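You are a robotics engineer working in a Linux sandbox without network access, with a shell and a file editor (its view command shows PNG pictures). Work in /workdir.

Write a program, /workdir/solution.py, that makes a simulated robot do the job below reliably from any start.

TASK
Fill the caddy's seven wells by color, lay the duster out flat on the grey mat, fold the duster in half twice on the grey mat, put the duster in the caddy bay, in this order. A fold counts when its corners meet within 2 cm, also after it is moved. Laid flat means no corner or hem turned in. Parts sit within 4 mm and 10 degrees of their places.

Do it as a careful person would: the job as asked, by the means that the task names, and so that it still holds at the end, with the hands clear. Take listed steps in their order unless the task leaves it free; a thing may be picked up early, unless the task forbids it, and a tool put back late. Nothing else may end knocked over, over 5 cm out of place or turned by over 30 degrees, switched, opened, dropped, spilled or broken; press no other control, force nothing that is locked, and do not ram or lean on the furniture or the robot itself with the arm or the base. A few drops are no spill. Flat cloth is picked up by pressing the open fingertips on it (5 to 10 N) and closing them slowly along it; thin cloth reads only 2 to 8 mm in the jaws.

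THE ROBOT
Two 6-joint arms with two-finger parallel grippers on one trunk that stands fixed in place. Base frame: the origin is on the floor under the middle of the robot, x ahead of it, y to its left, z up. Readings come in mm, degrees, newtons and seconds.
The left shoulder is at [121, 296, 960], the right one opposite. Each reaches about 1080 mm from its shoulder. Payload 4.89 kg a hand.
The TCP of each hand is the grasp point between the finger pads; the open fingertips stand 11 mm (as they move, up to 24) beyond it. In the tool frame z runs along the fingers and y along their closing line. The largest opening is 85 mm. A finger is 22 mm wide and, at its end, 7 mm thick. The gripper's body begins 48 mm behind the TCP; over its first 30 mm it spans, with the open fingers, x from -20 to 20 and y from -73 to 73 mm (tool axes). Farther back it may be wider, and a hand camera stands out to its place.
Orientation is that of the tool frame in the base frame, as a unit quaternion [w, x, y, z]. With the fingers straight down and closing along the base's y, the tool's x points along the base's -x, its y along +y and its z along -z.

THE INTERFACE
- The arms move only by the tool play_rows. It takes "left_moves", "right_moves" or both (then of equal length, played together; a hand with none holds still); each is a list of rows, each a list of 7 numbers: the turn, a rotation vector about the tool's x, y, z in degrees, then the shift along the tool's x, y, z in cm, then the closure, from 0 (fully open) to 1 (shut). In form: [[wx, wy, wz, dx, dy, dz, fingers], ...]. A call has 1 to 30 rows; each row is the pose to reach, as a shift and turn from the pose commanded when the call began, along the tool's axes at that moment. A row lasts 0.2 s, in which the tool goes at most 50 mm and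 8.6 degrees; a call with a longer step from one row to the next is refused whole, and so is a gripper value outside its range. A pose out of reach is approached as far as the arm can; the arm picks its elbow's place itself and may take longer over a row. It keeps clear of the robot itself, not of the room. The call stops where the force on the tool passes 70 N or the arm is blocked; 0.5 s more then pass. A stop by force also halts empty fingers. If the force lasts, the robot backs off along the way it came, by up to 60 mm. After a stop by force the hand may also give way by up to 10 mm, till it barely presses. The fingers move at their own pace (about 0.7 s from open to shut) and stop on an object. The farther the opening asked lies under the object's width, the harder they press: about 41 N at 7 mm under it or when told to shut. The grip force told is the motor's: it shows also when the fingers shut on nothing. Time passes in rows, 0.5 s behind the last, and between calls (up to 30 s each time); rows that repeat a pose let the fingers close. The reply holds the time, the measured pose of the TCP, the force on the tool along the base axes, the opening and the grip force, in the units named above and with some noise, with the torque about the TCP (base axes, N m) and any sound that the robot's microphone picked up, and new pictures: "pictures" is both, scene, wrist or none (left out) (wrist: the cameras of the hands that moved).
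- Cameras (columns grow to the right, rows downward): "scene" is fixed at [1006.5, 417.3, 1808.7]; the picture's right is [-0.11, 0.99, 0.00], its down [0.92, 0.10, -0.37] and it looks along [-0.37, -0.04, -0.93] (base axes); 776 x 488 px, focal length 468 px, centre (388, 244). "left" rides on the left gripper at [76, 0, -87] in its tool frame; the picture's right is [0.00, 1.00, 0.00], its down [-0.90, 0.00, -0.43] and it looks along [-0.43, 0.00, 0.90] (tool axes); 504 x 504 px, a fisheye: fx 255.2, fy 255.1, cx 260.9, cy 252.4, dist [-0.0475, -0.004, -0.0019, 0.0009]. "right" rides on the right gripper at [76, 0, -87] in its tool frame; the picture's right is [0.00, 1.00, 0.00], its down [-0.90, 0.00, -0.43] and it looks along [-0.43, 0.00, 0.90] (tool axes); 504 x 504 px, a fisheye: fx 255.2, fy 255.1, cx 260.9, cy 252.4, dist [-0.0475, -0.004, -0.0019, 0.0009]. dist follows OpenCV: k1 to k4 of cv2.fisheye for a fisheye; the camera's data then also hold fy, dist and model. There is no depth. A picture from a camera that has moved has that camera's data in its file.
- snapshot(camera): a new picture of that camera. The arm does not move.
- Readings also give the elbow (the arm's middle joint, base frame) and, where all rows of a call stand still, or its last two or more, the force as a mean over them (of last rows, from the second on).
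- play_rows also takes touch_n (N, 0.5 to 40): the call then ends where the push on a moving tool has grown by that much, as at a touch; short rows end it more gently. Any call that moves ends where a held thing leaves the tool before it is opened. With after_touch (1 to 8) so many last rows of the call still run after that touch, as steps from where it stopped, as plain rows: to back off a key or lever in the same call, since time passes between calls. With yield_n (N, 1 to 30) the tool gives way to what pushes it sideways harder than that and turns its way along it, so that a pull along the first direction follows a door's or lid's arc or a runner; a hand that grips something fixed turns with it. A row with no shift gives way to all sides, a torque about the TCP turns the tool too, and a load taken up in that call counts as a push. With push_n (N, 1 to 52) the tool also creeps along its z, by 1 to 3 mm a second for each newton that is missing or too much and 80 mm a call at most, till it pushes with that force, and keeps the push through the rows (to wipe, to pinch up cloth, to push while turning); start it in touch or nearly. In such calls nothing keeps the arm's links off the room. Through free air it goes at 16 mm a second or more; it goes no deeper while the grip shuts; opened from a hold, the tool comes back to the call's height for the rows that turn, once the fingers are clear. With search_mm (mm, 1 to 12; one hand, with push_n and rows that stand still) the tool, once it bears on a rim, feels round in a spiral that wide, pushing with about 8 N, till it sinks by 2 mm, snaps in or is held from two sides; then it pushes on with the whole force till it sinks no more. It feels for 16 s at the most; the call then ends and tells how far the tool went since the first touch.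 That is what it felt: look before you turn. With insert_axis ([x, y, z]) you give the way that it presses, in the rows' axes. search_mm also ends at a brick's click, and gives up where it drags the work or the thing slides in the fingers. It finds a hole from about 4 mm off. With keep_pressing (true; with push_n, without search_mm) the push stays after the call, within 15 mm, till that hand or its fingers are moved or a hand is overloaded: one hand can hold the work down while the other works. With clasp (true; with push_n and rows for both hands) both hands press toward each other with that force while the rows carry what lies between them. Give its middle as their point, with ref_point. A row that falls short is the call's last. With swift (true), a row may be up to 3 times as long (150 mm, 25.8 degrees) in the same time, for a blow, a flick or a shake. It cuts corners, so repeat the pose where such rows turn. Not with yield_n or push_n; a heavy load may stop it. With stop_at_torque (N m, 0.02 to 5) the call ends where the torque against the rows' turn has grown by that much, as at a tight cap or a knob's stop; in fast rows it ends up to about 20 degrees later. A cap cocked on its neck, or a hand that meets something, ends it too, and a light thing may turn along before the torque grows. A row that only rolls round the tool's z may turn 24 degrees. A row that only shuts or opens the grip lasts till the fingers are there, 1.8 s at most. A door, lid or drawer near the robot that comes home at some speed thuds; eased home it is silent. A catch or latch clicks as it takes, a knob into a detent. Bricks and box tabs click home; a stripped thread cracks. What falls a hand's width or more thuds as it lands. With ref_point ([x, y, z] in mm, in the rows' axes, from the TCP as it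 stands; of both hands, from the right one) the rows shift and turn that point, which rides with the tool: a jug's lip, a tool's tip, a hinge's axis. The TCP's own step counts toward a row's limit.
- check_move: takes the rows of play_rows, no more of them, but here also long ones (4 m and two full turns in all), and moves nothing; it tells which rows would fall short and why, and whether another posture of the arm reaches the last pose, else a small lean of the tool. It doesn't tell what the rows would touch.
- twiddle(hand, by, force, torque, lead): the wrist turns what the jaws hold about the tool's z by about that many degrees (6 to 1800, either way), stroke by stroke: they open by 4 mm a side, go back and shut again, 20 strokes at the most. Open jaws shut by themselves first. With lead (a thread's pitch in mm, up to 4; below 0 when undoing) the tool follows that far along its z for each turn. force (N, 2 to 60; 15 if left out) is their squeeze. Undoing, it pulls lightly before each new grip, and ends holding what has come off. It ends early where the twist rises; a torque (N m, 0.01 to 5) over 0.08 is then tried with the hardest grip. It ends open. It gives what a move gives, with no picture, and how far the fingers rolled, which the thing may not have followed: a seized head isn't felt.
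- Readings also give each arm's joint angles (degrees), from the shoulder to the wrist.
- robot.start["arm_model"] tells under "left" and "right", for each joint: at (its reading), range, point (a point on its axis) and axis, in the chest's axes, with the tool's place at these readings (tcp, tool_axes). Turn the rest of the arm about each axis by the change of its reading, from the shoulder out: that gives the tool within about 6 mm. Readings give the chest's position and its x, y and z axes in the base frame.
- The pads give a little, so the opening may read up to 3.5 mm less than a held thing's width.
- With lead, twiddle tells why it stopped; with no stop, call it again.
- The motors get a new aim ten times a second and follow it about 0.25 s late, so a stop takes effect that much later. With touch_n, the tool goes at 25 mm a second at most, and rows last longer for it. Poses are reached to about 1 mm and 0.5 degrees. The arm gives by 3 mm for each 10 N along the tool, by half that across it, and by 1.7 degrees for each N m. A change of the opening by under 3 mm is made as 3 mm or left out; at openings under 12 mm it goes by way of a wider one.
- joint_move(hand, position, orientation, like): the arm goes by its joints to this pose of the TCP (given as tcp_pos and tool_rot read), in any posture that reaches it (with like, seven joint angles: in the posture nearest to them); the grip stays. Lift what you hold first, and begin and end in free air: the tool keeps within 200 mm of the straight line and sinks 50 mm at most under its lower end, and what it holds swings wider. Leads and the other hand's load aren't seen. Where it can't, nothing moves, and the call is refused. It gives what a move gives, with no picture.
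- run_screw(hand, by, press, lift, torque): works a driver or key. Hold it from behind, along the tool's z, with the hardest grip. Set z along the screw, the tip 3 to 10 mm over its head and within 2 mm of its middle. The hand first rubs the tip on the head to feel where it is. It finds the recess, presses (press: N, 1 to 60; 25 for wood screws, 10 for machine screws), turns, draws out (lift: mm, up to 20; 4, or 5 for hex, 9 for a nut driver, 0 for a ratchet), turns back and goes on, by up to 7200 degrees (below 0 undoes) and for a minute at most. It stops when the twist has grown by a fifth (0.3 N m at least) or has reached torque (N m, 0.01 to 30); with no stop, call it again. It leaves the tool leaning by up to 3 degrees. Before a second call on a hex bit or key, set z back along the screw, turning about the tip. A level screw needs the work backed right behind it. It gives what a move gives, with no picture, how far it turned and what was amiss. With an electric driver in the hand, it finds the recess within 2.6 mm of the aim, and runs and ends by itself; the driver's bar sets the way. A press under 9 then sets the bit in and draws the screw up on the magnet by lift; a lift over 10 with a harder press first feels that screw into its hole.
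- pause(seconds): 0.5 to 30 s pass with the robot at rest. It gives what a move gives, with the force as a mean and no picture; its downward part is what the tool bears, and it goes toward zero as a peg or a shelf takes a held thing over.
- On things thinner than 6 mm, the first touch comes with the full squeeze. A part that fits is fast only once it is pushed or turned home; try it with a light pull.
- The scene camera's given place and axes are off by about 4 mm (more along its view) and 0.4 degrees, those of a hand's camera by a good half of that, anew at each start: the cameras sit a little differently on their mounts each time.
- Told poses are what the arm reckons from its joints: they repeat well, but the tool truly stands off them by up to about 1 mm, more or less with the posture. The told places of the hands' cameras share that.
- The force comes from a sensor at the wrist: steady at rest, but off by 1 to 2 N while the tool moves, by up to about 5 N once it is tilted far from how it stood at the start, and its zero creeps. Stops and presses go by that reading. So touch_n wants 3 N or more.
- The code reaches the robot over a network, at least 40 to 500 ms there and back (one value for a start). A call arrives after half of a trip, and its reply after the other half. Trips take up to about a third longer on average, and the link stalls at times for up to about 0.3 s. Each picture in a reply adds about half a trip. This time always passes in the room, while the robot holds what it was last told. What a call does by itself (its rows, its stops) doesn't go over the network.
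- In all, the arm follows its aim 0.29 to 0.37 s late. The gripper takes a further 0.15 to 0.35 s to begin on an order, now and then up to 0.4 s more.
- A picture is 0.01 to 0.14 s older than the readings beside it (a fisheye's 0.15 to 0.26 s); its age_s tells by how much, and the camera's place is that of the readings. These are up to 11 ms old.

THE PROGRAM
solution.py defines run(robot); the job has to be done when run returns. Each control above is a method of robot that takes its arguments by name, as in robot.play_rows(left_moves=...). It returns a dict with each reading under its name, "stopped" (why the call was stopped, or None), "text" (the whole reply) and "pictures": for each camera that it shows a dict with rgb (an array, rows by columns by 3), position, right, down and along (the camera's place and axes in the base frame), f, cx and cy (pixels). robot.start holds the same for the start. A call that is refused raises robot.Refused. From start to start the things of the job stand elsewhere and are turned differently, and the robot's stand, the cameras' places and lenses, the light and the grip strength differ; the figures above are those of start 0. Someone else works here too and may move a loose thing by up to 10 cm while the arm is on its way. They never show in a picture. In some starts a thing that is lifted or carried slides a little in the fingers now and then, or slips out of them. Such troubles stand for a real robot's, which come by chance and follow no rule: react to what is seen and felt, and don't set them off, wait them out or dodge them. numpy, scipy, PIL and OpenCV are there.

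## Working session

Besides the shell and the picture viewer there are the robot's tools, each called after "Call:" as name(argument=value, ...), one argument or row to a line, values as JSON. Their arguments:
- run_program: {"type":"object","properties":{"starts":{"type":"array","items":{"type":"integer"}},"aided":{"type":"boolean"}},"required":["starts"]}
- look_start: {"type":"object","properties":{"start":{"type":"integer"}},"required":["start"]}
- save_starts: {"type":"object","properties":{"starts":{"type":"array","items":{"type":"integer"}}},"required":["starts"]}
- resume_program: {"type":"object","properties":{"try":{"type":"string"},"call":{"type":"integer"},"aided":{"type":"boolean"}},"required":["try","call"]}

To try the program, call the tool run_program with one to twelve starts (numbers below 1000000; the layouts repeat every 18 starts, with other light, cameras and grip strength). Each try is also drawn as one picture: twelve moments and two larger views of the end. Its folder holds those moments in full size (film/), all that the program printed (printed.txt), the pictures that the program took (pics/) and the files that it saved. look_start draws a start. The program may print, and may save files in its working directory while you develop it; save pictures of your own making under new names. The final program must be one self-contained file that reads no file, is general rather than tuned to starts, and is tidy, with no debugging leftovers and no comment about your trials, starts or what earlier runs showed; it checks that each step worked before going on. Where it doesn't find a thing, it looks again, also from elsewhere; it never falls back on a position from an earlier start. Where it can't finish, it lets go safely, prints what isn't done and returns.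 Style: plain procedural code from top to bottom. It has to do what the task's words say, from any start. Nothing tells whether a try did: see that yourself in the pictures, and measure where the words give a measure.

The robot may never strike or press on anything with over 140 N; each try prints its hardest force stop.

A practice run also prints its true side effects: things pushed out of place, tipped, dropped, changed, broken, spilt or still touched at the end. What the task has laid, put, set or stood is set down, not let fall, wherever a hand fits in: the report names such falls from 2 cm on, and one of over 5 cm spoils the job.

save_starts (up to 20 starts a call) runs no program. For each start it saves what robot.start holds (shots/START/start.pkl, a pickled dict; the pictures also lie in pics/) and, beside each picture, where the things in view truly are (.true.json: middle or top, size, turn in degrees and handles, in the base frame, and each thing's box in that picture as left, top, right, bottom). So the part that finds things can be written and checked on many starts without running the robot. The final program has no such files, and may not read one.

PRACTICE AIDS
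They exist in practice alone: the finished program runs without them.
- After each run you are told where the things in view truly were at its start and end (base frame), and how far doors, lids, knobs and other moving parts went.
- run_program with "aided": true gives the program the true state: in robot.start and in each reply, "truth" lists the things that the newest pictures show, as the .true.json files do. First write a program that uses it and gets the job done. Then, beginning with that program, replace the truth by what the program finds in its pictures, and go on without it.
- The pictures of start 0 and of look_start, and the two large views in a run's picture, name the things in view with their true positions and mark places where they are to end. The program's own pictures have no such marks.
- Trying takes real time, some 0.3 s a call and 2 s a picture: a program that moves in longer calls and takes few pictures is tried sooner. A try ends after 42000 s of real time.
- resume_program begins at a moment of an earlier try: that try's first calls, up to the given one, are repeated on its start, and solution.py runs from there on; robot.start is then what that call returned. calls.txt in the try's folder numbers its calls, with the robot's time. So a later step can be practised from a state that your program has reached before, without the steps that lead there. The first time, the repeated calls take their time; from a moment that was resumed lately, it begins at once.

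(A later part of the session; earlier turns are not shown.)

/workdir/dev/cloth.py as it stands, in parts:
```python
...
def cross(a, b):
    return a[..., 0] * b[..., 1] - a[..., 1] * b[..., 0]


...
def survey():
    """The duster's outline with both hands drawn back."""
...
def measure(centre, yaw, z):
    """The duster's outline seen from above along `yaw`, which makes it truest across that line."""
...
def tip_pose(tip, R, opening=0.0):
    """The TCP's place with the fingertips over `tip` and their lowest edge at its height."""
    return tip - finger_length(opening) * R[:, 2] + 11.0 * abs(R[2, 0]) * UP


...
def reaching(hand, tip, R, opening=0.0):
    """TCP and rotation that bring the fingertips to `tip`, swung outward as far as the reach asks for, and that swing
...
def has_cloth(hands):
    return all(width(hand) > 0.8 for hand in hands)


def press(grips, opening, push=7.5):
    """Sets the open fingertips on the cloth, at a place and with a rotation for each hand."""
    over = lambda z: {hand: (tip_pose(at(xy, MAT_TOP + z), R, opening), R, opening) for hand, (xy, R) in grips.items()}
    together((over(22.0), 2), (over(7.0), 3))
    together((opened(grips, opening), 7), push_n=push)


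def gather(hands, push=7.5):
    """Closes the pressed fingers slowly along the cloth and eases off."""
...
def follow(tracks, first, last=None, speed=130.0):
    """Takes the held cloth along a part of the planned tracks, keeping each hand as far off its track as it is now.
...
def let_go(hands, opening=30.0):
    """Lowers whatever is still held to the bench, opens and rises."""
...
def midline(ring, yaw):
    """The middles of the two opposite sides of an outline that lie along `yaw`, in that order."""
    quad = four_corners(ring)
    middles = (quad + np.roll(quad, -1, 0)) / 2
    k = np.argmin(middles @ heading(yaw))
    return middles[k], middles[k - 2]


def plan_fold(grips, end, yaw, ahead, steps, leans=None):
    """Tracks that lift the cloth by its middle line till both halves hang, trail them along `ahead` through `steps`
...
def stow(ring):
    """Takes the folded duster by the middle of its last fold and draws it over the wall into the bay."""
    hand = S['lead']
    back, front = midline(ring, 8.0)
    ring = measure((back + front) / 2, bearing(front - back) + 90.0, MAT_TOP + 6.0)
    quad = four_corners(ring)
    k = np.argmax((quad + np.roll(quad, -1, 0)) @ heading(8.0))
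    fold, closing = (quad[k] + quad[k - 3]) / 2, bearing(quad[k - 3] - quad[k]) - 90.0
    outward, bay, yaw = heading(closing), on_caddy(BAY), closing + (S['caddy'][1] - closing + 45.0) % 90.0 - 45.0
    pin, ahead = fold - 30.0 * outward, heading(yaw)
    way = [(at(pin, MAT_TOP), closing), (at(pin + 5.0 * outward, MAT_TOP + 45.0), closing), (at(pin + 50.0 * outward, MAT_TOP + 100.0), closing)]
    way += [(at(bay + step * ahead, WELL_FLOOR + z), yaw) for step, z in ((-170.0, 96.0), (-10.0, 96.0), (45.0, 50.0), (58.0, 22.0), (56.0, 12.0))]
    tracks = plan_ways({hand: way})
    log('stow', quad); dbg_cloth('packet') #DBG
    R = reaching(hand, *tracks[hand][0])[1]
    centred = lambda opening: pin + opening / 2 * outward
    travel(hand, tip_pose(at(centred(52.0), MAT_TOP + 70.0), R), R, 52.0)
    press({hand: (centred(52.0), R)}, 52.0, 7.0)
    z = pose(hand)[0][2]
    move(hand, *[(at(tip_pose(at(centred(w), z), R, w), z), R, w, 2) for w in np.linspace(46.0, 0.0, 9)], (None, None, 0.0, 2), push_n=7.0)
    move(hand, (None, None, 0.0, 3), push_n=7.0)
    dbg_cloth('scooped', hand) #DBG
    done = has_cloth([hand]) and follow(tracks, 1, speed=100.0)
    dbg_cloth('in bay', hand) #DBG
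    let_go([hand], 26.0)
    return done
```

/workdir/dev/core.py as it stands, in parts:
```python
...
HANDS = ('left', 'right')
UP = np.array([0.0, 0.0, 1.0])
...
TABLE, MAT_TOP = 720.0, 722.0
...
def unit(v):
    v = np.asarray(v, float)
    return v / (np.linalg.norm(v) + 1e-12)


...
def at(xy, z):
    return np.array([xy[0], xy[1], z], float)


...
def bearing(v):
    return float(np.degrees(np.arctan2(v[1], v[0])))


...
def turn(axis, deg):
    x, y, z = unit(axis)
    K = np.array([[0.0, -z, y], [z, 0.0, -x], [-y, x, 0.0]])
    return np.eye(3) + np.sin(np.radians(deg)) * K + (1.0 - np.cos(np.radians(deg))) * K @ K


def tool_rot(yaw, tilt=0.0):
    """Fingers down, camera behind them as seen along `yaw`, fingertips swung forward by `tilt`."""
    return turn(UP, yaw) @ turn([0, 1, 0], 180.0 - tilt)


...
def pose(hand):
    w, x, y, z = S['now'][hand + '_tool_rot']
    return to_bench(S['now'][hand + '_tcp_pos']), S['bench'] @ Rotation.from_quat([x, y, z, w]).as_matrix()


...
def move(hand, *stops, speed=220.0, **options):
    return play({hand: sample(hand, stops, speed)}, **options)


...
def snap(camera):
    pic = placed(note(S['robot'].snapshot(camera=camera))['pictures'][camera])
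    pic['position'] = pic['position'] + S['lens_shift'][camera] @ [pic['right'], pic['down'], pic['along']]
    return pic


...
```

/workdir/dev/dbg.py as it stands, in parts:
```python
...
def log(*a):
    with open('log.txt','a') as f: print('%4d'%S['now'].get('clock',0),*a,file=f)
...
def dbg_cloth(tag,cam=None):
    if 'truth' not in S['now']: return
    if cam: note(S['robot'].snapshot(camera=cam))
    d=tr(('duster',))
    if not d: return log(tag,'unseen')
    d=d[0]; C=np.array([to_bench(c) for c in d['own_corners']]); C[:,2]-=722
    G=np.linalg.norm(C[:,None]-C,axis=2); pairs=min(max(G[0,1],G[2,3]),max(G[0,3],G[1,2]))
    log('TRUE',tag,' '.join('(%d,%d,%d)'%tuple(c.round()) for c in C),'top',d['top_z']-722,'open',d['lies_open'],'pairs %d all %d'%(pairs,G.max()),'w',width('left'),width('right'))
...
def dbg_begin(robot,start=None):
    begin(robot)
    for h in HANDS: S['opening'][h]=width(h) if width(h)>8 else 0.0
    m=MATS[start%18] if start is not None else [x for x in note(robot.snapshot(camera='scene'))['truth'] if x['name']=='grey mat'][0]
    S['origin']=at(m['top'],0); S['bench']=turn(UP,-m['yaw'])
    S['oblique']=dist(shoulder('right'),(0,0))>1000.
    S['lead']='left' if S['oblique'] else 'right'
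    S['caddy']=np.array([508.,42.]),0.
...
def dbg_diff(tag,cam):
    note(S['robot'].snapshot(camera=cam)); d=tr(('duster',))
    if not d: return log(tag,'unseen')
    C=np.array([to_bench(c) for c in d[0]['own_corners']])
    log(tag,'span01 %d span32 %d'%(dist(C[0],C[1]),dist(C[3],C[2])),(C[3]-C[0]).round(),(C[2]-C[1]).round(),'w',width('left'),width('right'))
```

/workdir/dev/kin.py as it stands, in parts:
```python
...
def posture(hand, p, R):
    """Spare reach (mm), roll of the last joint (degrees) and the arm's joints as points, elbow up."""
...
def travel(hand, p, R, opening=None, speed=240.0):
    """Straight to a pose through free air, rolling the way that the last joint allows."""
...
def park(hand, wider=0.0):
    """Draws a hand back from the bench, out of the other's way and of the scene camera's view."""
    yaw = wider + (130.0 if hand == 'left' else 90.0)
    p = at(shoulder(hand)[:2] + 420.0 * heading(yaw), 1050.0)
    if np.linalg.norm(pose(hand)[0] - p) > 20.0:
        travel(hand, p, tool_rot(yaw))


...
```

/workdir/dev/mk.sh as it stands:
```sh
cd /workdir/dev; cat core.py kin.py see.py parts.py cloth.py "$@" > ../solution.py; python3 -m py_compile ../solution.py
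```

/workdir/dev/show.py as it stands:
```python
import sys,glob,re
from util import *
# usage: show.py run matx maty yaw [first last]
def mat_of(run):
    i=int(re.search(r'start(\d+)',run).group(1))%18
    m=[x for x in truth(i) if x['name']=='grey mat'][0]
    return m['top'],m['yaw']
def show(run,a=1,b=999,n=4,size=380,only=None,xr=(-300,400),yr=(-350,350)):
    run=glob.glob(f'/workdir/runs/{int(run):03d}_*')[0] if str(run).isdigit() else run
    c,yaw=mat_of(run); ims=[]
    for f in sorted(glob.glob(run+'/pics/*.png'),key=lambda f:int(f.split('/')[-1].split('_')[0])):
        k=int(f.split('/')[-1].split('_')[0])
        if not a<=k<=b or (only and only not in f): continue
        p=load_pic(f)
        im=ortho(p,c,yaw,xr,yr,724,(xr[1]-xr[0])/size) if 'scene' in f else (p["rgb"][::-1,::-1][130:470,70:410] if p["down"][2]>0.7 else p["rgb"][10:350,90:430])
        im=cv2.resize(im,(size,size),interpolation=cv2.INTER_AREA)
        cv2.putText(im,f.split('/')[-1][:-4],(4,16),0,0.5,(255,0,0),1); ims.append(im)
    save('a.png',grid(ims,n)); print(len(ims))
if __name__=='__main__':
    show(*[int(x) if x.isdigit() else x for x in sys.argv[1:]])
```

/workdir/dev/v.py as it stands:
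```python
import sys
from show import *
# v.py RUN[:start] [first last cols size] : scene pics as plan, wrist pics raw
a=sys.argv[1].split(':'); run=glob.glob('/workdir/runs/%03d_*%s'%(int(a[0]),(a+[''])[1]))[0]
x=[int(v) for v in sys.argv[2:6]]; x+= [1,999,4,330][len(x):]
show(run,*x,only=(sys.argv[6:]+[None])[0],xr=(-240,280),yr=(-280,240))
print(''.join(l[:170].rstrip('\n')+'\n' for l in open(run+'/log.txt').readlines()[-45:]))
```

Call:
resume_program(
  try="076_start9",
  call=80,
  aided=true,
)

```text
start 9: the program ran to its end; ended at 255 s after 14 calls; force stops 0; side effects: tu cloth is still touched; picture: runs/091_start9/film.png
truly, at the start (base frame, mm): paint pot middle [837.0, -380.0, 746.0], turned 84.0 degrees; paint pot middle [1025.0, -562.0, 746.0], turned 155.0 degrees; paint pot middle [904.0, -407.0, 746.0], turned 91.0 degrees; wax stick middle [984.0, -450.0, 745.0], turned -4.0 degrees; wax stick middle [886.0, -360.0, 745.0], turned -100.0 degrees; wax stick middle [1026.0, -389.0, 745.0], turned -118.0 degrees; wax stick middle [878.0, -458.0, 745.0], turned -95.0 degrees; duster middle [693.0, -421.0, 735.0], its own corners [[646.0, -349.0, 721.0], [598.0, -427.0, 720.0], [822.0, -448.0, 721.0], [801.0, -345.0, 722.0]], 34% lying open; grey mat top [798.0, -125.0, 722.0], turned -90.0 degrees; caddy bay top [686.0, -633.0, 726.0], turned -90.0 degrees; touch-up caddy middle [748.0, -633.0, 738.0], turned -90.0 degrees; work shorts middle [768.0, 230.0, 746.0], its own corners (two of the hem, then the upper outer ends) [[845.0, 202.0, 721.0], [668.0, 194.0, 721.0], [779.0, 234.0, 741.0], [789.0, 205.0, 748.0]], the middle of its top edge [840.0, 189.0, 744.0], 21% lying open
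truly, at the end (base frame, mm): paint pot middle [837.0, -380.0, 746.0], turned 84.0 degrees; paint pot middle [1025.0, -562.0, 746.0], turned 155.0 degrees; paint pot middle [904.0, -407.0, 746.0], turned 91.0 degrees; wax stick middle [984.0, -450.0, 745.0], turned -4.0 degrees; wax stick middle [886.0, -360.0, 745.0], turned -100.0 degrees; wax stick middle [1026.0, -389.0, 745.0], turned -118.0 degrees; wax stick middle [878.0, -458.0, 745.0], turned -95.0 degrees; duster middle [684.0, -107.0, 742.0], its own corners [[762.0, 29.0, 732.0], [713.0, -255.0, 734.0], [713.0, -263.0, 723.0], [757.0, 27.0, 723.0]], 42% lying open; grey mat top [798.0, -125.0, 722.0], turned -90.0 degrees; caddy bay top [686.0, -633.0, 726.0], turned -90.0 degrees; work shorts middle [768.0, 230.0, 746.0], its own corners (two of the hem, then the upper outer ends) [[845.0, 202.0, 721.0], [668.0, 194.0, 721.0], [779.0, 234.0, 741.0], [789.0, 205.0, 748.0]], the middle of its top edge [840.0, 189.0, 744.0], 21% lying open
```

```bash
cd /workdir/dev; python3 v.py 91:9 114 999 5 300 | tail -22
```

```text
5
 226 TRUE survey (-154,-28,7) (134,-71,14) (141,-70,1) (-151,-37,1) top 15.0 open 0.51 pairs 14 all 298 w 30.0 30.0
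 248 scooped span01 289 span32 294 [ 2. -6. -7.] [  8.   3. -13.] w 2.0 85.2
 250 [ 0.05  0.42 -0.9 ]
 250 up 25 span01 289 span32 294 [ 2. -6. -7.] [  8.   2. -13.] w 2.0 85.2
 252 [ 0.09  0.76 -0.64]
 252 up 50 span01 290 span32 294 [ 3. -6. -7.] [  8.   2. -12.] w 2.0 85.2
 254 [ 0.1   0.86 -0.5 ]
 254 up 75 span01 288 span32 293 [ 2. -5. -9.] [  8.  -0. -11.] w 2.0 85.2
```

View /workdir/my/a.png

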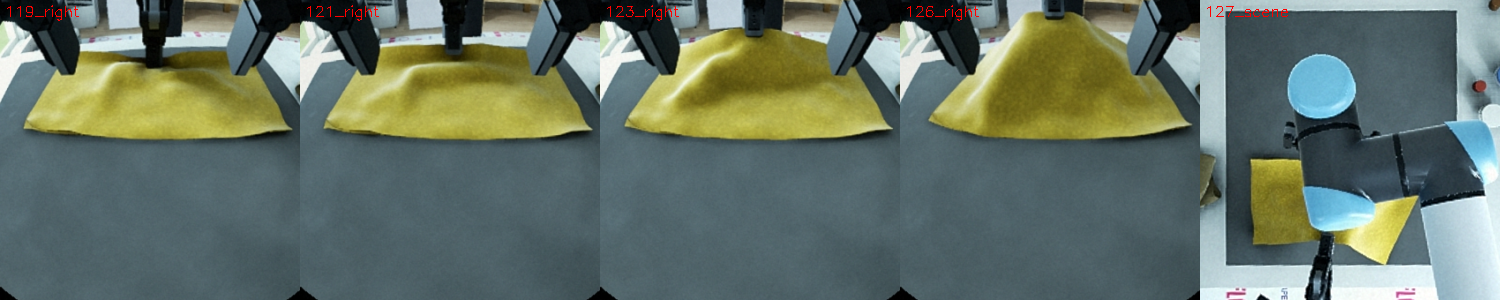

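```bash
cd /workdir; for r in 041 050 051; do echo == $r; sed -n '/^def run/,$p' runs/${r}_*/solution.py | cut -c1-190; cut -c1-110 runs/${r}_*/log.txt; done; grep -n -A9 "^def scoop" runs/051_*/solution.py | cut -c1-200
```

```text
== 041
def run(robot):
    setup(robot)
    f=heading(91.); N=np.array([0.9,-117.]); O=np.array([-2.6,32.5]); h='right'
    R=tool_rot(bearing(f),30.)
    Ro=tool_rot(bearing(f)+180,0.)
    travel(h,tip_pose(at(N-f*10,722+45),R,70),R,70.)
    travel('left',tip_pose(at(O-f*50,722+40),Ro,70),Ro,70.)
    O=hem_at(look('left'),O,f,728.); log(O)
    pinch({'left':(O+f*3,Ro)},50.,8.)
    corners('pinched',h); snap('left')
    p=pose('left')[0]
    for z in (25,50):
        move('left',(p+at(-f*(139-np.sqrt(139**2-z*z)),z),Ro,None,3),(None,None,None,2)); corners(z,h)
    snap('left')
 123 [-2.63 34.5 ]
 135   pinch [(1.3, 8.4, 5.5)]
 135 pinched w 5.5 69.9 (-136,-101,2) (132,-87,4) (151,-94,8) (-144,-103,4) top 46.0 open 0.45
 137 SHORT stopped in row 5 (left hand): the held thing left the tool; the comman []
 137 25 w 0.0 69.9 (-137,-101,2) (132,-87,4) (151,-94,8) (-145,-103,3) top 31.0 open 0.46
 139 50 w 0.0 69.9 (-137,-101,2) (132,-87,4) (151,-94,8) (-145,-103,3) top 29.0 open 0.47
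== 050
def run(robot):
    setup(robot)
    f=heading(91.); N=np.array([0.9,-117.]); O=np.array([-2.6,34.5]); h='right'; g='left'
    R=tool_rot(bearing(f),30.)
    Ro=tool_rot(bearing(f)+180,0.)
    if width(h)<10:
        O=hem_at(look(g),O,f,730.); log(O)
        move(h,(pose(h)[0]-15*UP,))
        pinch({g:(O-f*12,Ro)},28.,8.)
        move(g,(pose(g)[0]+at(f*4,5),))
    else:
        travel(h,tip_pose(at(N,722+25),R,56),R,56.)
        pinch({g:(O-f*12+[2,0],Ro)},28.,8.); corners('O',h)
        move(g,(pose(g)[0]+at(f*8,5),None,None,3),(None,None,None,2))
        corners('slid',h); N=hem_at(snap(h),N,-f); log(N)
        Pn=tip_pose(at(N+f*(6+9.5),722),R,56.)
        move(h,(Pn+15*UP,R,56.),(Pn+6*UP,R,56.,3)); move(h,(None,None,None,6),push_n=8.)
        shut(h,10); move(h,(pose(h)[0]+5*UP,))
    corners('pinched',h)
    finish2(h,g)
 130   pinch [(1.2, 8.7, 0.0)]
 130 O w 0.0 56.0 (-147,-111,1) (143,-100,4) (152,-104,5) (-146,-112,1) top 25.0 open 0.49
 132 slid w 0.0 56.0 (-147,-111,1) (141,-100,4) (152,-103,5) (-146,-112,1) top 18.0 open 0.5
 132 [   0.89 -116.5 ]
 142 pinched w 0.0 10.8 (-128,-124,1) (116,-113,4) (137,-115,6) (-131,-122,1) top 23.0 open 0.47
 143 50 w 0.0 10.8 (-117,-129,1) (101,-118,7) (131,-118,8) (-126,-123,2) top 61.0 open 0.45
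 146 165 w 0.0 10.8 (-72,-142,39) (-100,-129,46) (115,-133,5) (-126,-120,9) top 177.0 open 0.25
 150 down w 0.0 10.8 (-53,-152,2) (-43,-130,16) (117,-130,9) (-126,-122,7) top 45.0 open 0.29
 164 end w 29.6 30.4 (-53,-152,2) (-45,-128,17) (116,-131,10) (-126,-122,7) top 40.0 open 0.3
== 051
def run(robot):
    setup(robot)
    h='right'; g='left'
    C=corners('start'); T=(C[0]+C[3])/2
    watch(g,(-40,-90),95.,300.)
    p,R=pose(h); c=(p+R[:,2]*23.5)[:2]; u=unit(T-c); L=dist(T,c); a=bearing(u)
    log(c,T,a,posture(h,p,R)[1])
    def st(s,z,yaw,tilt):
        R=tool_rot(yaw,tilt); return tip_pose(at(c+u*s*L+heading(a-90)*15,722+z),R),R
    move(h,st(0.08,60,140,0),st(0.25,105,155,-5),st(0.5,125,a,-15),speed=100); corners('top',g)
    move(h,st(0.75,100,a+25,-30),st(0.9,60,a+45,-40),speed=100); corners('60',g)
    move(h,st(0.96,25,a+45,-45),speed=100); corners('25',g)
    move(h,(None,None,40.,5),(None,None,None,3)); corners('open',g)
    p,R=pose(h); move(h,(p-R[:,2]*50,)); corners('away',g)
    park(h); corners('end')
 140 start w 85.1 4.4 (-118,-131,1) (144,-96,33) (146,-97,23) (-119,-127,1) top 33.0 open 0.43
 143 [133.15 -86.88] [-118.5 -129. ] -170.49902507713009 31.09083130980725
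 146 top w 85.1 2.9 (-118,-131,1) (10,-90,160) (15,-90,151) (-119,-127,1) top 160.0 open 0.19
 149 60 w 85.1 2.9 (-117,-134,1) (-103,-118,101) (-97,-110,94) (-119,-127,1) top 101.0 open 0.19
 150 SHORT  [' out of reach, approached as far as the arm can: row 1 (row 1: the arm would meet the other arm;
 150 25 w 85.1 2.9 (-117,-134,1) (-103,-118,100) (-97,-111,93) (-119,-127,1) top 100.0 open 0.19
 154 open w 85.1 40.1 (-117,-134,1) (-76,-128,37) (-87,-119,35) (-119,-127,1) top 45.0 open 0.22
 155 SHORT  ['d out of reach, approached as far as the arm can: row 2 (row 2: the arm would meet the other arm
 155 away w 85.1 40.1 (-117,-134,1) (-76,-128,37) (-87,-119,35) (-119,-127,1) top 45.0 open 0.22
 160 end w 85.1 40.1 (-117,-134,1) (-76,-128,37) (-87,-119,35) (-119,-127,1) top 45.0 open 0.22
877:def scoop(h,hem,f,bite=32.,w=48.,roll=8.,push=7.,rows=10,z=722.,R0=None):
878-    pin=at(hem+f*bite,z); F=at(f,0)
879-    R=grip_rot(h,pin,bearing(f)) if R0 is None else R0
880-    R=turn(np.cross(UP,F),-roll)@R
881-    y=R[:,1]*np.sign(R[:,1]@F)
882-    tcp=lambda w: tip_pose(pin+2*UP-y*w/2,R,w)
883-    p=tcp(w)
884-    travel(h,p+70*UP,R,w); move(h,(p+14*UP,R,w,2))
885-    move(h,(p-8*UP,R,w,4),touch_n=4)
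886-    z0=pose(h)[0][2]-p[2]
--
892:def scoop2(h,hem,f,bite=32.,w=44.,d=2.0,push=8.,rows=10,z=722.,R0=None,probe=False,maxroll=8.):
893-    pin=at(hem+f*bite,z); F=at(f,0); A=np.cross(UP,F)
894-    R0=grip_rot(h,pin,bearing(f)) if R0 is None else R0
895-    def stop(w,d,dz=0):
896-        R=turn(A,-min(maxroll,np.degrees(np.arctan2(d,w+7))))@R0
897-        y=R[:,1]*np.sign(R[:,1]@F)
898-        return tip_pose(pin+(2+dz)*UP-y*w/2,R,w),R,w
899-    travel(h,*stop(w,d,70)); move(h,stop(w,d,14),(None,None,None,3))
900-    t0=torque(h); f0=force(h)
901-    move(h,(*stop(w,d,-8),4),touch_n=4)
```

```bash
cd /workdir; cat > dev/e5.py <<'EOF'


def slide(hand,xy,shift,R,W,push=5.):
    move(hand,(tip_pose(at(xy,MAT_TOP+55),R,W),R,W))
    press({hand:(xy,R)},W,push)
    move(hand,(pose(hand)[0]+at(shift,0),None,None,7),(None,None,None,2),push_n=push)
    move(hand,(pose(hand)[0]+8*UP,None,None,2),(pose(hand)[0]+55*UP,))


def run(robot):
    dbg_begin(robot,9)
    ring=survey()
    hem, crease = midline(ring, 90.0)
    ring = measure((hem + crease) / 2, bearing(hem - crease), MAT_TOP + 4.0)
    hem, crease = midline(ring, 90.0)
    log(hem,crease)
    n='right'; w='left'
    inward = unit(crease-hem)
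    Q=tool_rot(bearing(inward),55.)
    travel(w, tip_pose(at(hem-135*inward,MAT_TOP+25),Q),Q,85.)
    R=tool_rot(bearing(inward)+180)
    log(posture(n,at(hem,750),R)[1])
    travel(n,tip_pose(at(crease-40*inward,MAT_TOP+60),R),R,80.)
    dbg_diff('start',w)
    slide(n,crease-40*inward,22*inward,R,80.); dbg_diff('slid',w)
    move(n,(tip_pose(at(hem+3*inward,MAT_TOP+55),R,50.),R,50.))
    press({n:(hem+3*inward,R)},50.); dbg_diff('pressed',n)
    gather([n]); dbg_diff('gathered',w)
    move(n,(pose(n)[0]+25*UP,),(pose(n)[0]+4*UP,),speed=60.); move(n,(None,None,50.,3),(None,None,None,2),(pose(n)[0]+55*UP,)); dbg_diff('released',w); snap(n)
    slide(n,crease-45*inward,-22*inward,R,85.); dbg_diff('back',w)
    park(w); survey()
EOF
sh dev/mk.sh dbg.py e5.py
```

```text
(no output)
```

Call:
resume_program(
  try="069_start9",
  call=80,
  aided=true,
)

```text
start 9: the program ran to its end; ended at 303 s after 34 calls; force stops 0; side effects: none; picture: runs/092_start9/film.png
truly, at the start (base frame, mm): paint pot middle [837.0, -380.0, 746.0], turned 84.0 degrees; paint pot middle [1025.0, -562.0, 746.0], turned 155.0 degrees; paint pot middle [904.0, -407.0, 746.0], turned 91.0 degrees; wax stick middle [984.0, -450.0, 745.0], turned -4.0 degrees; wax stick middle [886.0, -360.0, 745.0], turned -100.0 degrees; wax stick middle [1026.0, -389.0, 745.0], turned -118.0 degrees; wax stick middle [878.0, -458.0, 745.0], turned -95.0 degrees; duster middle [693.0, -421.0, 735.0], its own corners [[646.0, -349.0, 721.0], [598.0, -427.0, 720.0], [822.0, -448.0, 721.0], [801.0, -345.0, 722.0]], 34% lying open; grey mat top [798.0, -125.0, 722.0], turned -90.0 degrees; caddy bay top [686.0, -633.0, 726.0], turned -90.0 degrees; touch-up caddy middle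 [748.0, -633.0, 738.0], turned -90.0 degrees; work shorts middle [768.0, 230.0, 746.0], its own corners (two of the hem, then the upper outer ends) [[845.0, 202.0, 721.0], [668.0, 194.0, 721.0], [779.0, 234.0, 741.0], [789.0, 205.0, 748.0]], the middle of its top edge [840.0, 189.0, 744.0], 21% lying open
truly, at the end (base frame, mm): paint pot middle [837.0, -380.0, 746.0], turned 84.0 degrees; paint pot middle [1025.0, -562.0, 746.0], turned 155.0 degrees; paint pot middle [904.0, -407.0, 746.0], turned 91.0 degrees; wax stick middle [984.0, -450.0, 745.0], turned -4.0 degrees; wax stick middle [886.0, -360.0, 745.0], turned -100.0 degrees; wax stick middle [1026.0, -389.0, 745.0], turned -118.0 degrees; wax stick middle [878.0, -458.0, 745.0], turned -95.0 degrees; duster middle [741.0, -112.0, 726.0], its own corners [[646.0, 4.0, 723.0], [688.0, -245.0, 723.0], [697.0, -257.0, 735.0], [650.0, 11.0, 728.0]], 48% lying open; grey mat top [798.0, -125.0, 722.0], turned -90.0 degrees; caddy bay top [686.0, -633.0, 726.0], turned -90.0 degrees
```

```bash
cd /workdir/dev; python3 v.py 92:9 117 999 4 330 | tail -22
```

```text
8
 220 TRUE survey (-151,-146,1) (140,-101,1) (141,-101,14) (-145,-145,7) top 14.0 open 0.51 pairs 13 all 295 w 29.6 30.0
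 236 [  -3.19 -123.52] [-25.08  25.25]
 242 173.7995764367433
 249 start span01 294 span32 289 [6. 1. 6.] [ 1. -0. 13.] w 85.2 80.0
 259 slid span01 288 span32 277 [ 8. 11.  7.] [-3. 11. 11.] w 85.2 80.0
 266 pressed span01 288 span32 277 [ 8. 11.  7.] [-3. 11. 11.] w 85.2 50.4
 270   gathered [(7.2, 1.6)] 
 272 gathered span01 257 span32 251 [ 6. 11.  8.] [-1. 11. 11.] w 85.2 1.6
 278 released span01 252 span32 256 [-1. 14.  7.] [ 3. 12. 11.] w 85.2 50.4
 289 back span01 252 span32 272 [-7.  4.  5.] [12.  9. 12.] w 85.2 85.2
 302 TRUE survey (-129,-152,1) (120,-110,1) (132,-101,13) (-136,-148,6) top 25.0 open 0.48 pairs 19 all 272 w 85.2 85.2
```

View /workdir/my/a.png

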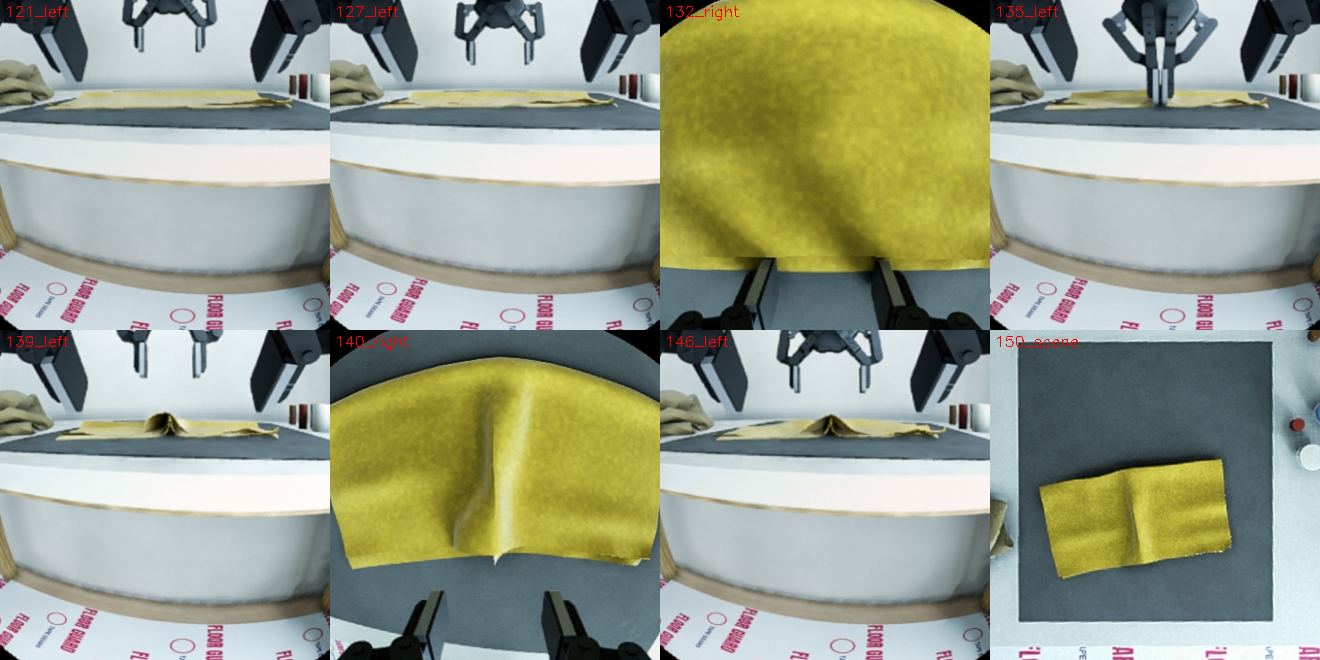

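```bash
cd /workdir; tail -1 runs/092_start9/calls.txt; cat > dev/e6.py <<'EOF'


def run(robot):
    dbg_begin(robot,9)
    ring=survey()
    hem, crease = midline(ring, 90.0)
    ring = measure((hem + crease) / 2, bearing(hem - crease), MAT_TOP + 4.0)
    hem, crease = midline(ring, 90.0)
    log(hem,crease)
    far, near = 'right','left'
    inward = unit(crease - hem)
    cl=bearing(inward) - 90.0
    grips = {near: (hem + 20 * inward, cl), far: (hem + 122 * inward, cl)}
    for ln,lf in ((20,-12),(24,-14),(28,-14),(28,-24)):
        tracks = plan_fold(grips, np.array([100.0, -110.0]), 90.0, 0.0, [(260.0, 125.0), (150.0, 93.0)], {near: ln, far: lf})
        if tracks: break
    log(ln,lf)
    grips = {hand: (grips[hand][0], reaching(hand, *tracks[hand][0])[1]) for hand in (far, near)}
    over = lambda hand, z, w=0.0: (tip_pose(at(grips[hand][0], MAT_TOP + z), grips[hand][1], w), grips[hand][1], w)
    travel(far, *over(far, 80.0, 60.0))
    travel(near, *over(near, 70.0, 56.))
    take=lambda h,z,W: move(h, over(h, z, W), *[over(h, z, w) for w in (0.66*W, 0.33*W, 0.0)], (None, None, None, 1), speed=80.0)
    take(near,4.,56.); dbg_diff('near',near)
    move(near, over(near, 45.0), over(near, 14.0), speed=80.0); dbg_diff('arched',far)
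    take(far,5.,60.); dbg_diff('far',far)
    done = follow(tracks, 1, 6)
    dbg_cloth('hanging', near); snap(far)
    done = done and follow(tracks, 6, 7)
    dbg_cloth('touch', near)
    done = done and follow(tracks, 7, 8)
    dbg_cloth('trailing', near)
    done = done and follow(tracks, 8)
    dbg_cloth('down', near)
    let_go(HANDS)
    survey()
EOF
sh dev/mk.sh dbg.py e6.py
```

```text
114 303.2 s snapshot
```

Call:
resume_program(
  try="092_start9",
  call=114,
  aided=true,
)

```text
start 9: the program ran to its end; ended at 370 s after 28 calls; force stops 0; side effects: none; picture: runs/093_start9/film.png
truly, at the start (base frame, mm): paint pot middle [837.0, -380.0, 746.0], turned 84.0 degrees; paint pot middle [1025.0, -562.0, 746.0], turned 155.0 degrees; paint pot middle [904.0, -407.0, 746.0], turned 91.0 degrees; wax stick middle [984.0, -450.0, 745.0], turned -4.0 degrees; wax stick middle [886.0, -360.0, 745.0], turned -100.0 degrees; wax stick middle [1026.0, -389.0, 745.0], turned -118.0 degrees; wax stick middle [878.0, -458.0, 745.0], turned -95.0 degrees; duster middle [693.0, -421.0, 735.0], its own corners [[646.0, -349.0, 721.0], [598.0, -427.0, 720.0], [822.0, -448.0, 721.0], [801.0, -345.0, 722.0]], 34% lying open; grey mat top [798.0, -125.0, 722.0], turned -90.0 degrees; caddy bay top [686.0, -633.0, 726.0], turned -90.0 degrees; touch-up caddy middle [748.0, -633.0, 738.0], turned -90.0 degrees; work shorts middle [768.0, 230.0, 746.0], its own corners (two of the hem, then the upper outer ends) [[845.0, 202.0, 721.0], [668.0, 194.0, 721.0], [779.0, 234.0, 741.0], [789.0, 205.0, 748.0]], the middle of its top edge [840.0, 189.0, 744.0], 21% lying open
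truly, at the end (base frame, mm): paint pot middle [837.0, -380.0, 746.0], turned 84.0 degrees; paint pot middle [1025.0, -562.0, 746.0], turned 155.0 degrees; paint pot middle [904.0, -407.0, 746.0], turned 91.0 degrees; wax stick middle [984.0, -450.0, 745.0], turned -4.0 degrees; wax stick middle [886.0, -360.0, 745.0], turned -100.0 degrees; wax stick middle [1026.0, -389.0, 745.0], turned -118.0 degrees; wax stick middle [878.0, -458.0, 745.0], turned -95.0 degrees; duster middle [688.0, -182.0, 725.0], its own corners [[619.0, -107.0, 729.0], [625.0, -111.0, 728.0], [616.0, -117.0, 723.0], [624.0, -110.0, 736.0]], 27% lying open; grey mat top [798.0, -125.0, 722.0], turned -90.0 degrees; caddy bay top [686.0, -633.0, 726.0], turned -90.0 degrees
```

```bash
cd /workdir/dev; python3 v.py 93:9 155 999 5 300 | tail -22
```

```text
10
 303 TRUE survey (-129,-152,1) (120,-110,1) (132,-101,13) (-136,-148,6) top 25.0 open 0.48 pairs 19 all 272 w 85.2 85.2
 318 [  -1.19 -123.42] [-24.94  23.27]
 318   plan 0.0 0.0
 318 20 -12
 333 near span01 221 span32 213 [ 5. -0.  6.] [ -2. -10.   7.] w 3.6 60.4
 335 arched span01 203 span32 197 [ 3. -0.  5.] [-1. -9.  8.] w 3.6 60.4
 343 far span01 205 span32 207 [1. 5. 6.] [ 3.  4. 12.] w 3.6 3.6
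 348 TRUE hanging (-167,-179,43) (-169,-172,47) (-151,-179,50) (-187,-171,48) top 195.0 open 0.05 pairs 22 all 36 w 3.6 3.6
 350 TRUE touch (-162,-180,3) (-164,-173,7) (-144,-179,10) (-183,-171,8) top 155.0 open 0.06 pairs 23 all 39 w 3.6 3.6
 352 TRUE trailing (-122,-181,8) (-110,-172,11) (-103,-183,1) (-123,-175,15) top 124.0 open 0.14 pairs 16 all 25 w 3.6 3.6
 355 TRUE down (-18,-180,7) (-14,-173,5) (-8,-182,1) (-16,-175,13) top 42.0 open 0.22 pairs 11 all 16 w 3.6 3.6
 369 TRUE survey (-18,-179,7) (-14,-173,6) (-8,-182,1) (-15,-174,14) top 18.0 open 0.27 pairs 11 all 16 w 30.4 30.0
```

View /workdir/my/a.png

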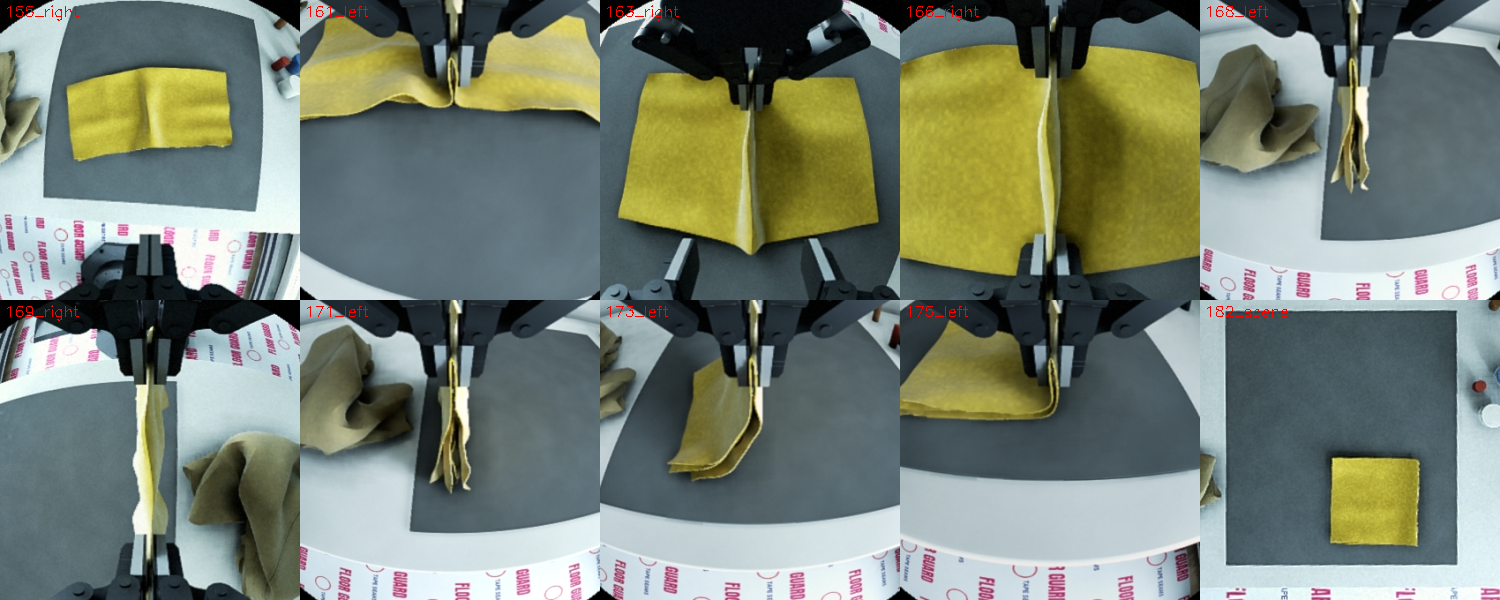

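```bash
cd /workdir; tail -1 runs/093_start9/calls.txt; grep -n "BAY\|WELL_FLOOR\|def on_caddy\|def sight_caddy" dev/parts.py | head; python3 - <<'EOF'
s=open('dev/cloth.py').read()
s=s.replace("    R = reaching(hand, *tracks[hand][0])[1]\n    centred","    R = turn(np.cross(UP, at(outward, 0.0)), 4.0) @ reaching(hand, *tracks[hand][0])[1]\n    centred")
s=s.replace("""    done = has_cloth([hand]) and follow(tracks, 1, speed=100.0)
""","""    done = has_cloth([hand])
    for k in range(1, 8): #DBG
        done = done and follow(tracks, k, k + 1, speed=100.0); dbg_cloth('leg %d' % k, 'scene') #DBG
""")
open('dev/cloth.py','w').write(s)
EOF
cat > dev/e7.py <<'EOF'


def run(robot):
    dbg_begin(robot,9)
    log(stow(survey()))
    survey()
EOF
sh dev/mk.sh dbg.py e7.py; python3 -c "
import numpy as np
from scipy.spatial.transform import Rotation as R
print(R.from_rotvec(np.radians(4)*np.cross([0,0,1],[1,0,0])).apply([26,0,0]))"
```

```text
142 369.6 s snapshot
7:DECK, RIM, WELL_FLOOR = 740.0, 745.0, 726.0
11:BAY = np.array([0.0, -154.0])              # places on the caddy are told from the middle of its deck
15:def on_caddy(spot):
23:    return (abs(local[..., 0]) < DECK_HALF[0] + spare) & (local[..., 1] < DECK_HALF[1] + spare) & (local[..., 1] > BAY[1] - DECK_HALF[0] - spare)
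40:def sight_caddy(hand):
97:            if not matches(top_tones(pic, on_caddy(spot), WELL_FLOOR + PART_HEIGHT[radius], radius), k, 0.15)}
309:        rim = plan_grid(on_caddy(BAY * 0.6), (100.0, 160.0), 10.0, S['caddy'][1])
[25.93666531  0.         -1.81366832]
```

Call:
resume_program(
  try="093_start9",
  call=142,
  aided=true,
)

```text
start 9: the program ran to its end; ended at 424 s after 31 calls; force stops 0; side effects: none; picture: runs/094_start9/film.png
truly, at the start (base frame, mm): paint pot middle [837.0, -380.0, 746.0], turned 84.0 degrees; paint pot middle [1025.0, -562.0, 746.0], turned 155.0 degrees; paint pot middle [904.0, -407.0, 746.0], turned 91.0 degrees; wax stick middle [984.0, -450.0, 745.0], turned -4.0 degrees; wax stick middle [886.0, -360.0, 745.0], turned -100.0 degrees; wax stick middle [1026.0, -389.0, 745.0], turned -118.0 degrees; wax stick middle [878.0, -458.0, 745.0], turned -95.0 degrees; duster middle [693.0, -421.0, 735.0], its own corners [[646.0, -349.0, 721.0], [598.0, -427.0, 720.0], [822.0, -448.0, 721.0], [801.0, -345.0, 722.0]], 34% lying open; grey mat top [798.0, -125.0, 722.0], turned -90.0 degrees; caddy bay top [686.0, -633.0, 726.0], turned -90.0 degrees; touch-up caddy middle [748.0, -633.0, 738.0], turned -90.0 degrees; work shorts middle [768.0, 230.0, 746.0], its own corners (two of the hem, then the upper outer ends) [[845.0, 202.0, 721.0], [668.0, 194.0, 721.0], [779.0, 234.0, 741.0], [789.0, 205.0, 748.0]], the middle of its top edge [840.0, 189.0, 744.0], 21% lying open
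truly, at the end (base frame, mm): paint pot middle [837.0, -380.0, 746.0], turned 84.0 degrees; paint pot middle [1025.0, -562.0, 746.0], turned 155.0 degrees; paint pot middle [904.0, -407.0, 746.0], turned 91.0 degrees; wax stick middle [984.0, -450.0, 745.0], turned -4.0 degrees; wax stick middle [886.0, -360.0, 745.0], turned -100.0 degrees; wax stick middle [1026.0, -389.0, 745.0], turned -118.0 degrees; wax stick middle [878.0, -458.0, 745.0], turned -95.0 degrees; duster middle [682.0, -634.0, 729.0], its own corners [[608.0, -565.0, 733.0], [614.0, -567.0, 732.0], [609.0, -570.0, 727.0], [613.0, -567.0, 739.0]], 26% lying open; grey mat top [798.0, -125.0, 722.0], turned -90.0 degrees; caddy bay top [686.0, -633.0, 726.0], turned -90.0 degrees
```

```bash
cd /workdir/dev; sed -i 's/xr=(-240,280),yr=(-280,240))/xr=(-240,280) if not os.environ.get("B") else (100,620),yr=(-280,240))/; s/^import sys/import sys,os/' v.py; B=1 python3 v.py 94:9 185 999 6 260 | tail -22
```

```text
12
 369 TRUE survey (-18,-179,7) (-14,-173,6) (-8,-182,1) (-15,-174,14) top 18.0 open 0.27 pairs 11 all 16 w 30.4 30.0
 385 stow [[ 129.11 -181.25]
 [ 135.54  -35.45]
 [ -15.16  -25.04]
 [ -19.26 -180.49]]
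 385 TRUE packet (-18,-179,7) (-14,-173,6) (-8,-182,1) (-15,-174,14) top 18.0 open 0.27 pairs 11 all 16 w 30.4 0.0
 398 TRUE scooped (-24,-179,6) (-17,-172,5) (-8,-182,1) (-21,-175,12) top 26.0 open 0.24 pairs 14 all 18 w 30.4 3.6
 400 TRUE leg 1 (-17,-180,8) (-12,-174,6) (-7,-182,1) (-14,-176,14) top 59.0 open 0.23 pairs 10 all 15 w 30.4 3.6
 402 TRUE leg 2 (72,-183,7) (76,-176,5) (83,-185,1) (74,-180,8) top 115.0 open 0.15 pairs 12 all 12 w 30.4 3.6
 406 TRUE leg 3 (274,-189,5) (278,-182,3) (286,-189,-1) (277,-186,6) top 114.0 open 0.14 pairs 11 all 13 w 30.4 3.6
 409 TRUE leg 4 (435,-190,11) (437,-184,9) (441,-189,5) (436,-186,12) top 114.0 open 0.14 pairs 7 all 9 w 30.4 3.6
 411 TRUE leg 5 (439,-190,11) (442,-184,10) (445,-189,5) (441,-185,16) top 69.0 open 0.21 pairs 7 all 12 w 30.4 3.6
 413 TRUE leg 6 (440,-190,11) (442,-184,10) (445,-189,5) (442,-185,17) top 42.0 open 0.23 pairs 8 all 12 w 30.4 3.6
 414 TRUE leg 7 (440,-190,11) (442,-184,10) (445,-189,5) (441,-185,17) top 35.0 open 0.24 pairs 7 all 13 w 30.4 3.6
 414 TRUE in bay (440,-190,11) (442,-184,10) (445,-189,5) (441,-185,17) top 35.0 open 0.24 pairs 7 all 13 w 30.4 3.6
 420 True
 423 TRUE survey (440,-190,11) (442,-184,10) (445,-189,5) (442,-185,17) top 17.0 open 0.26 pairs 8 all 12 w 30.4 25.6
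```

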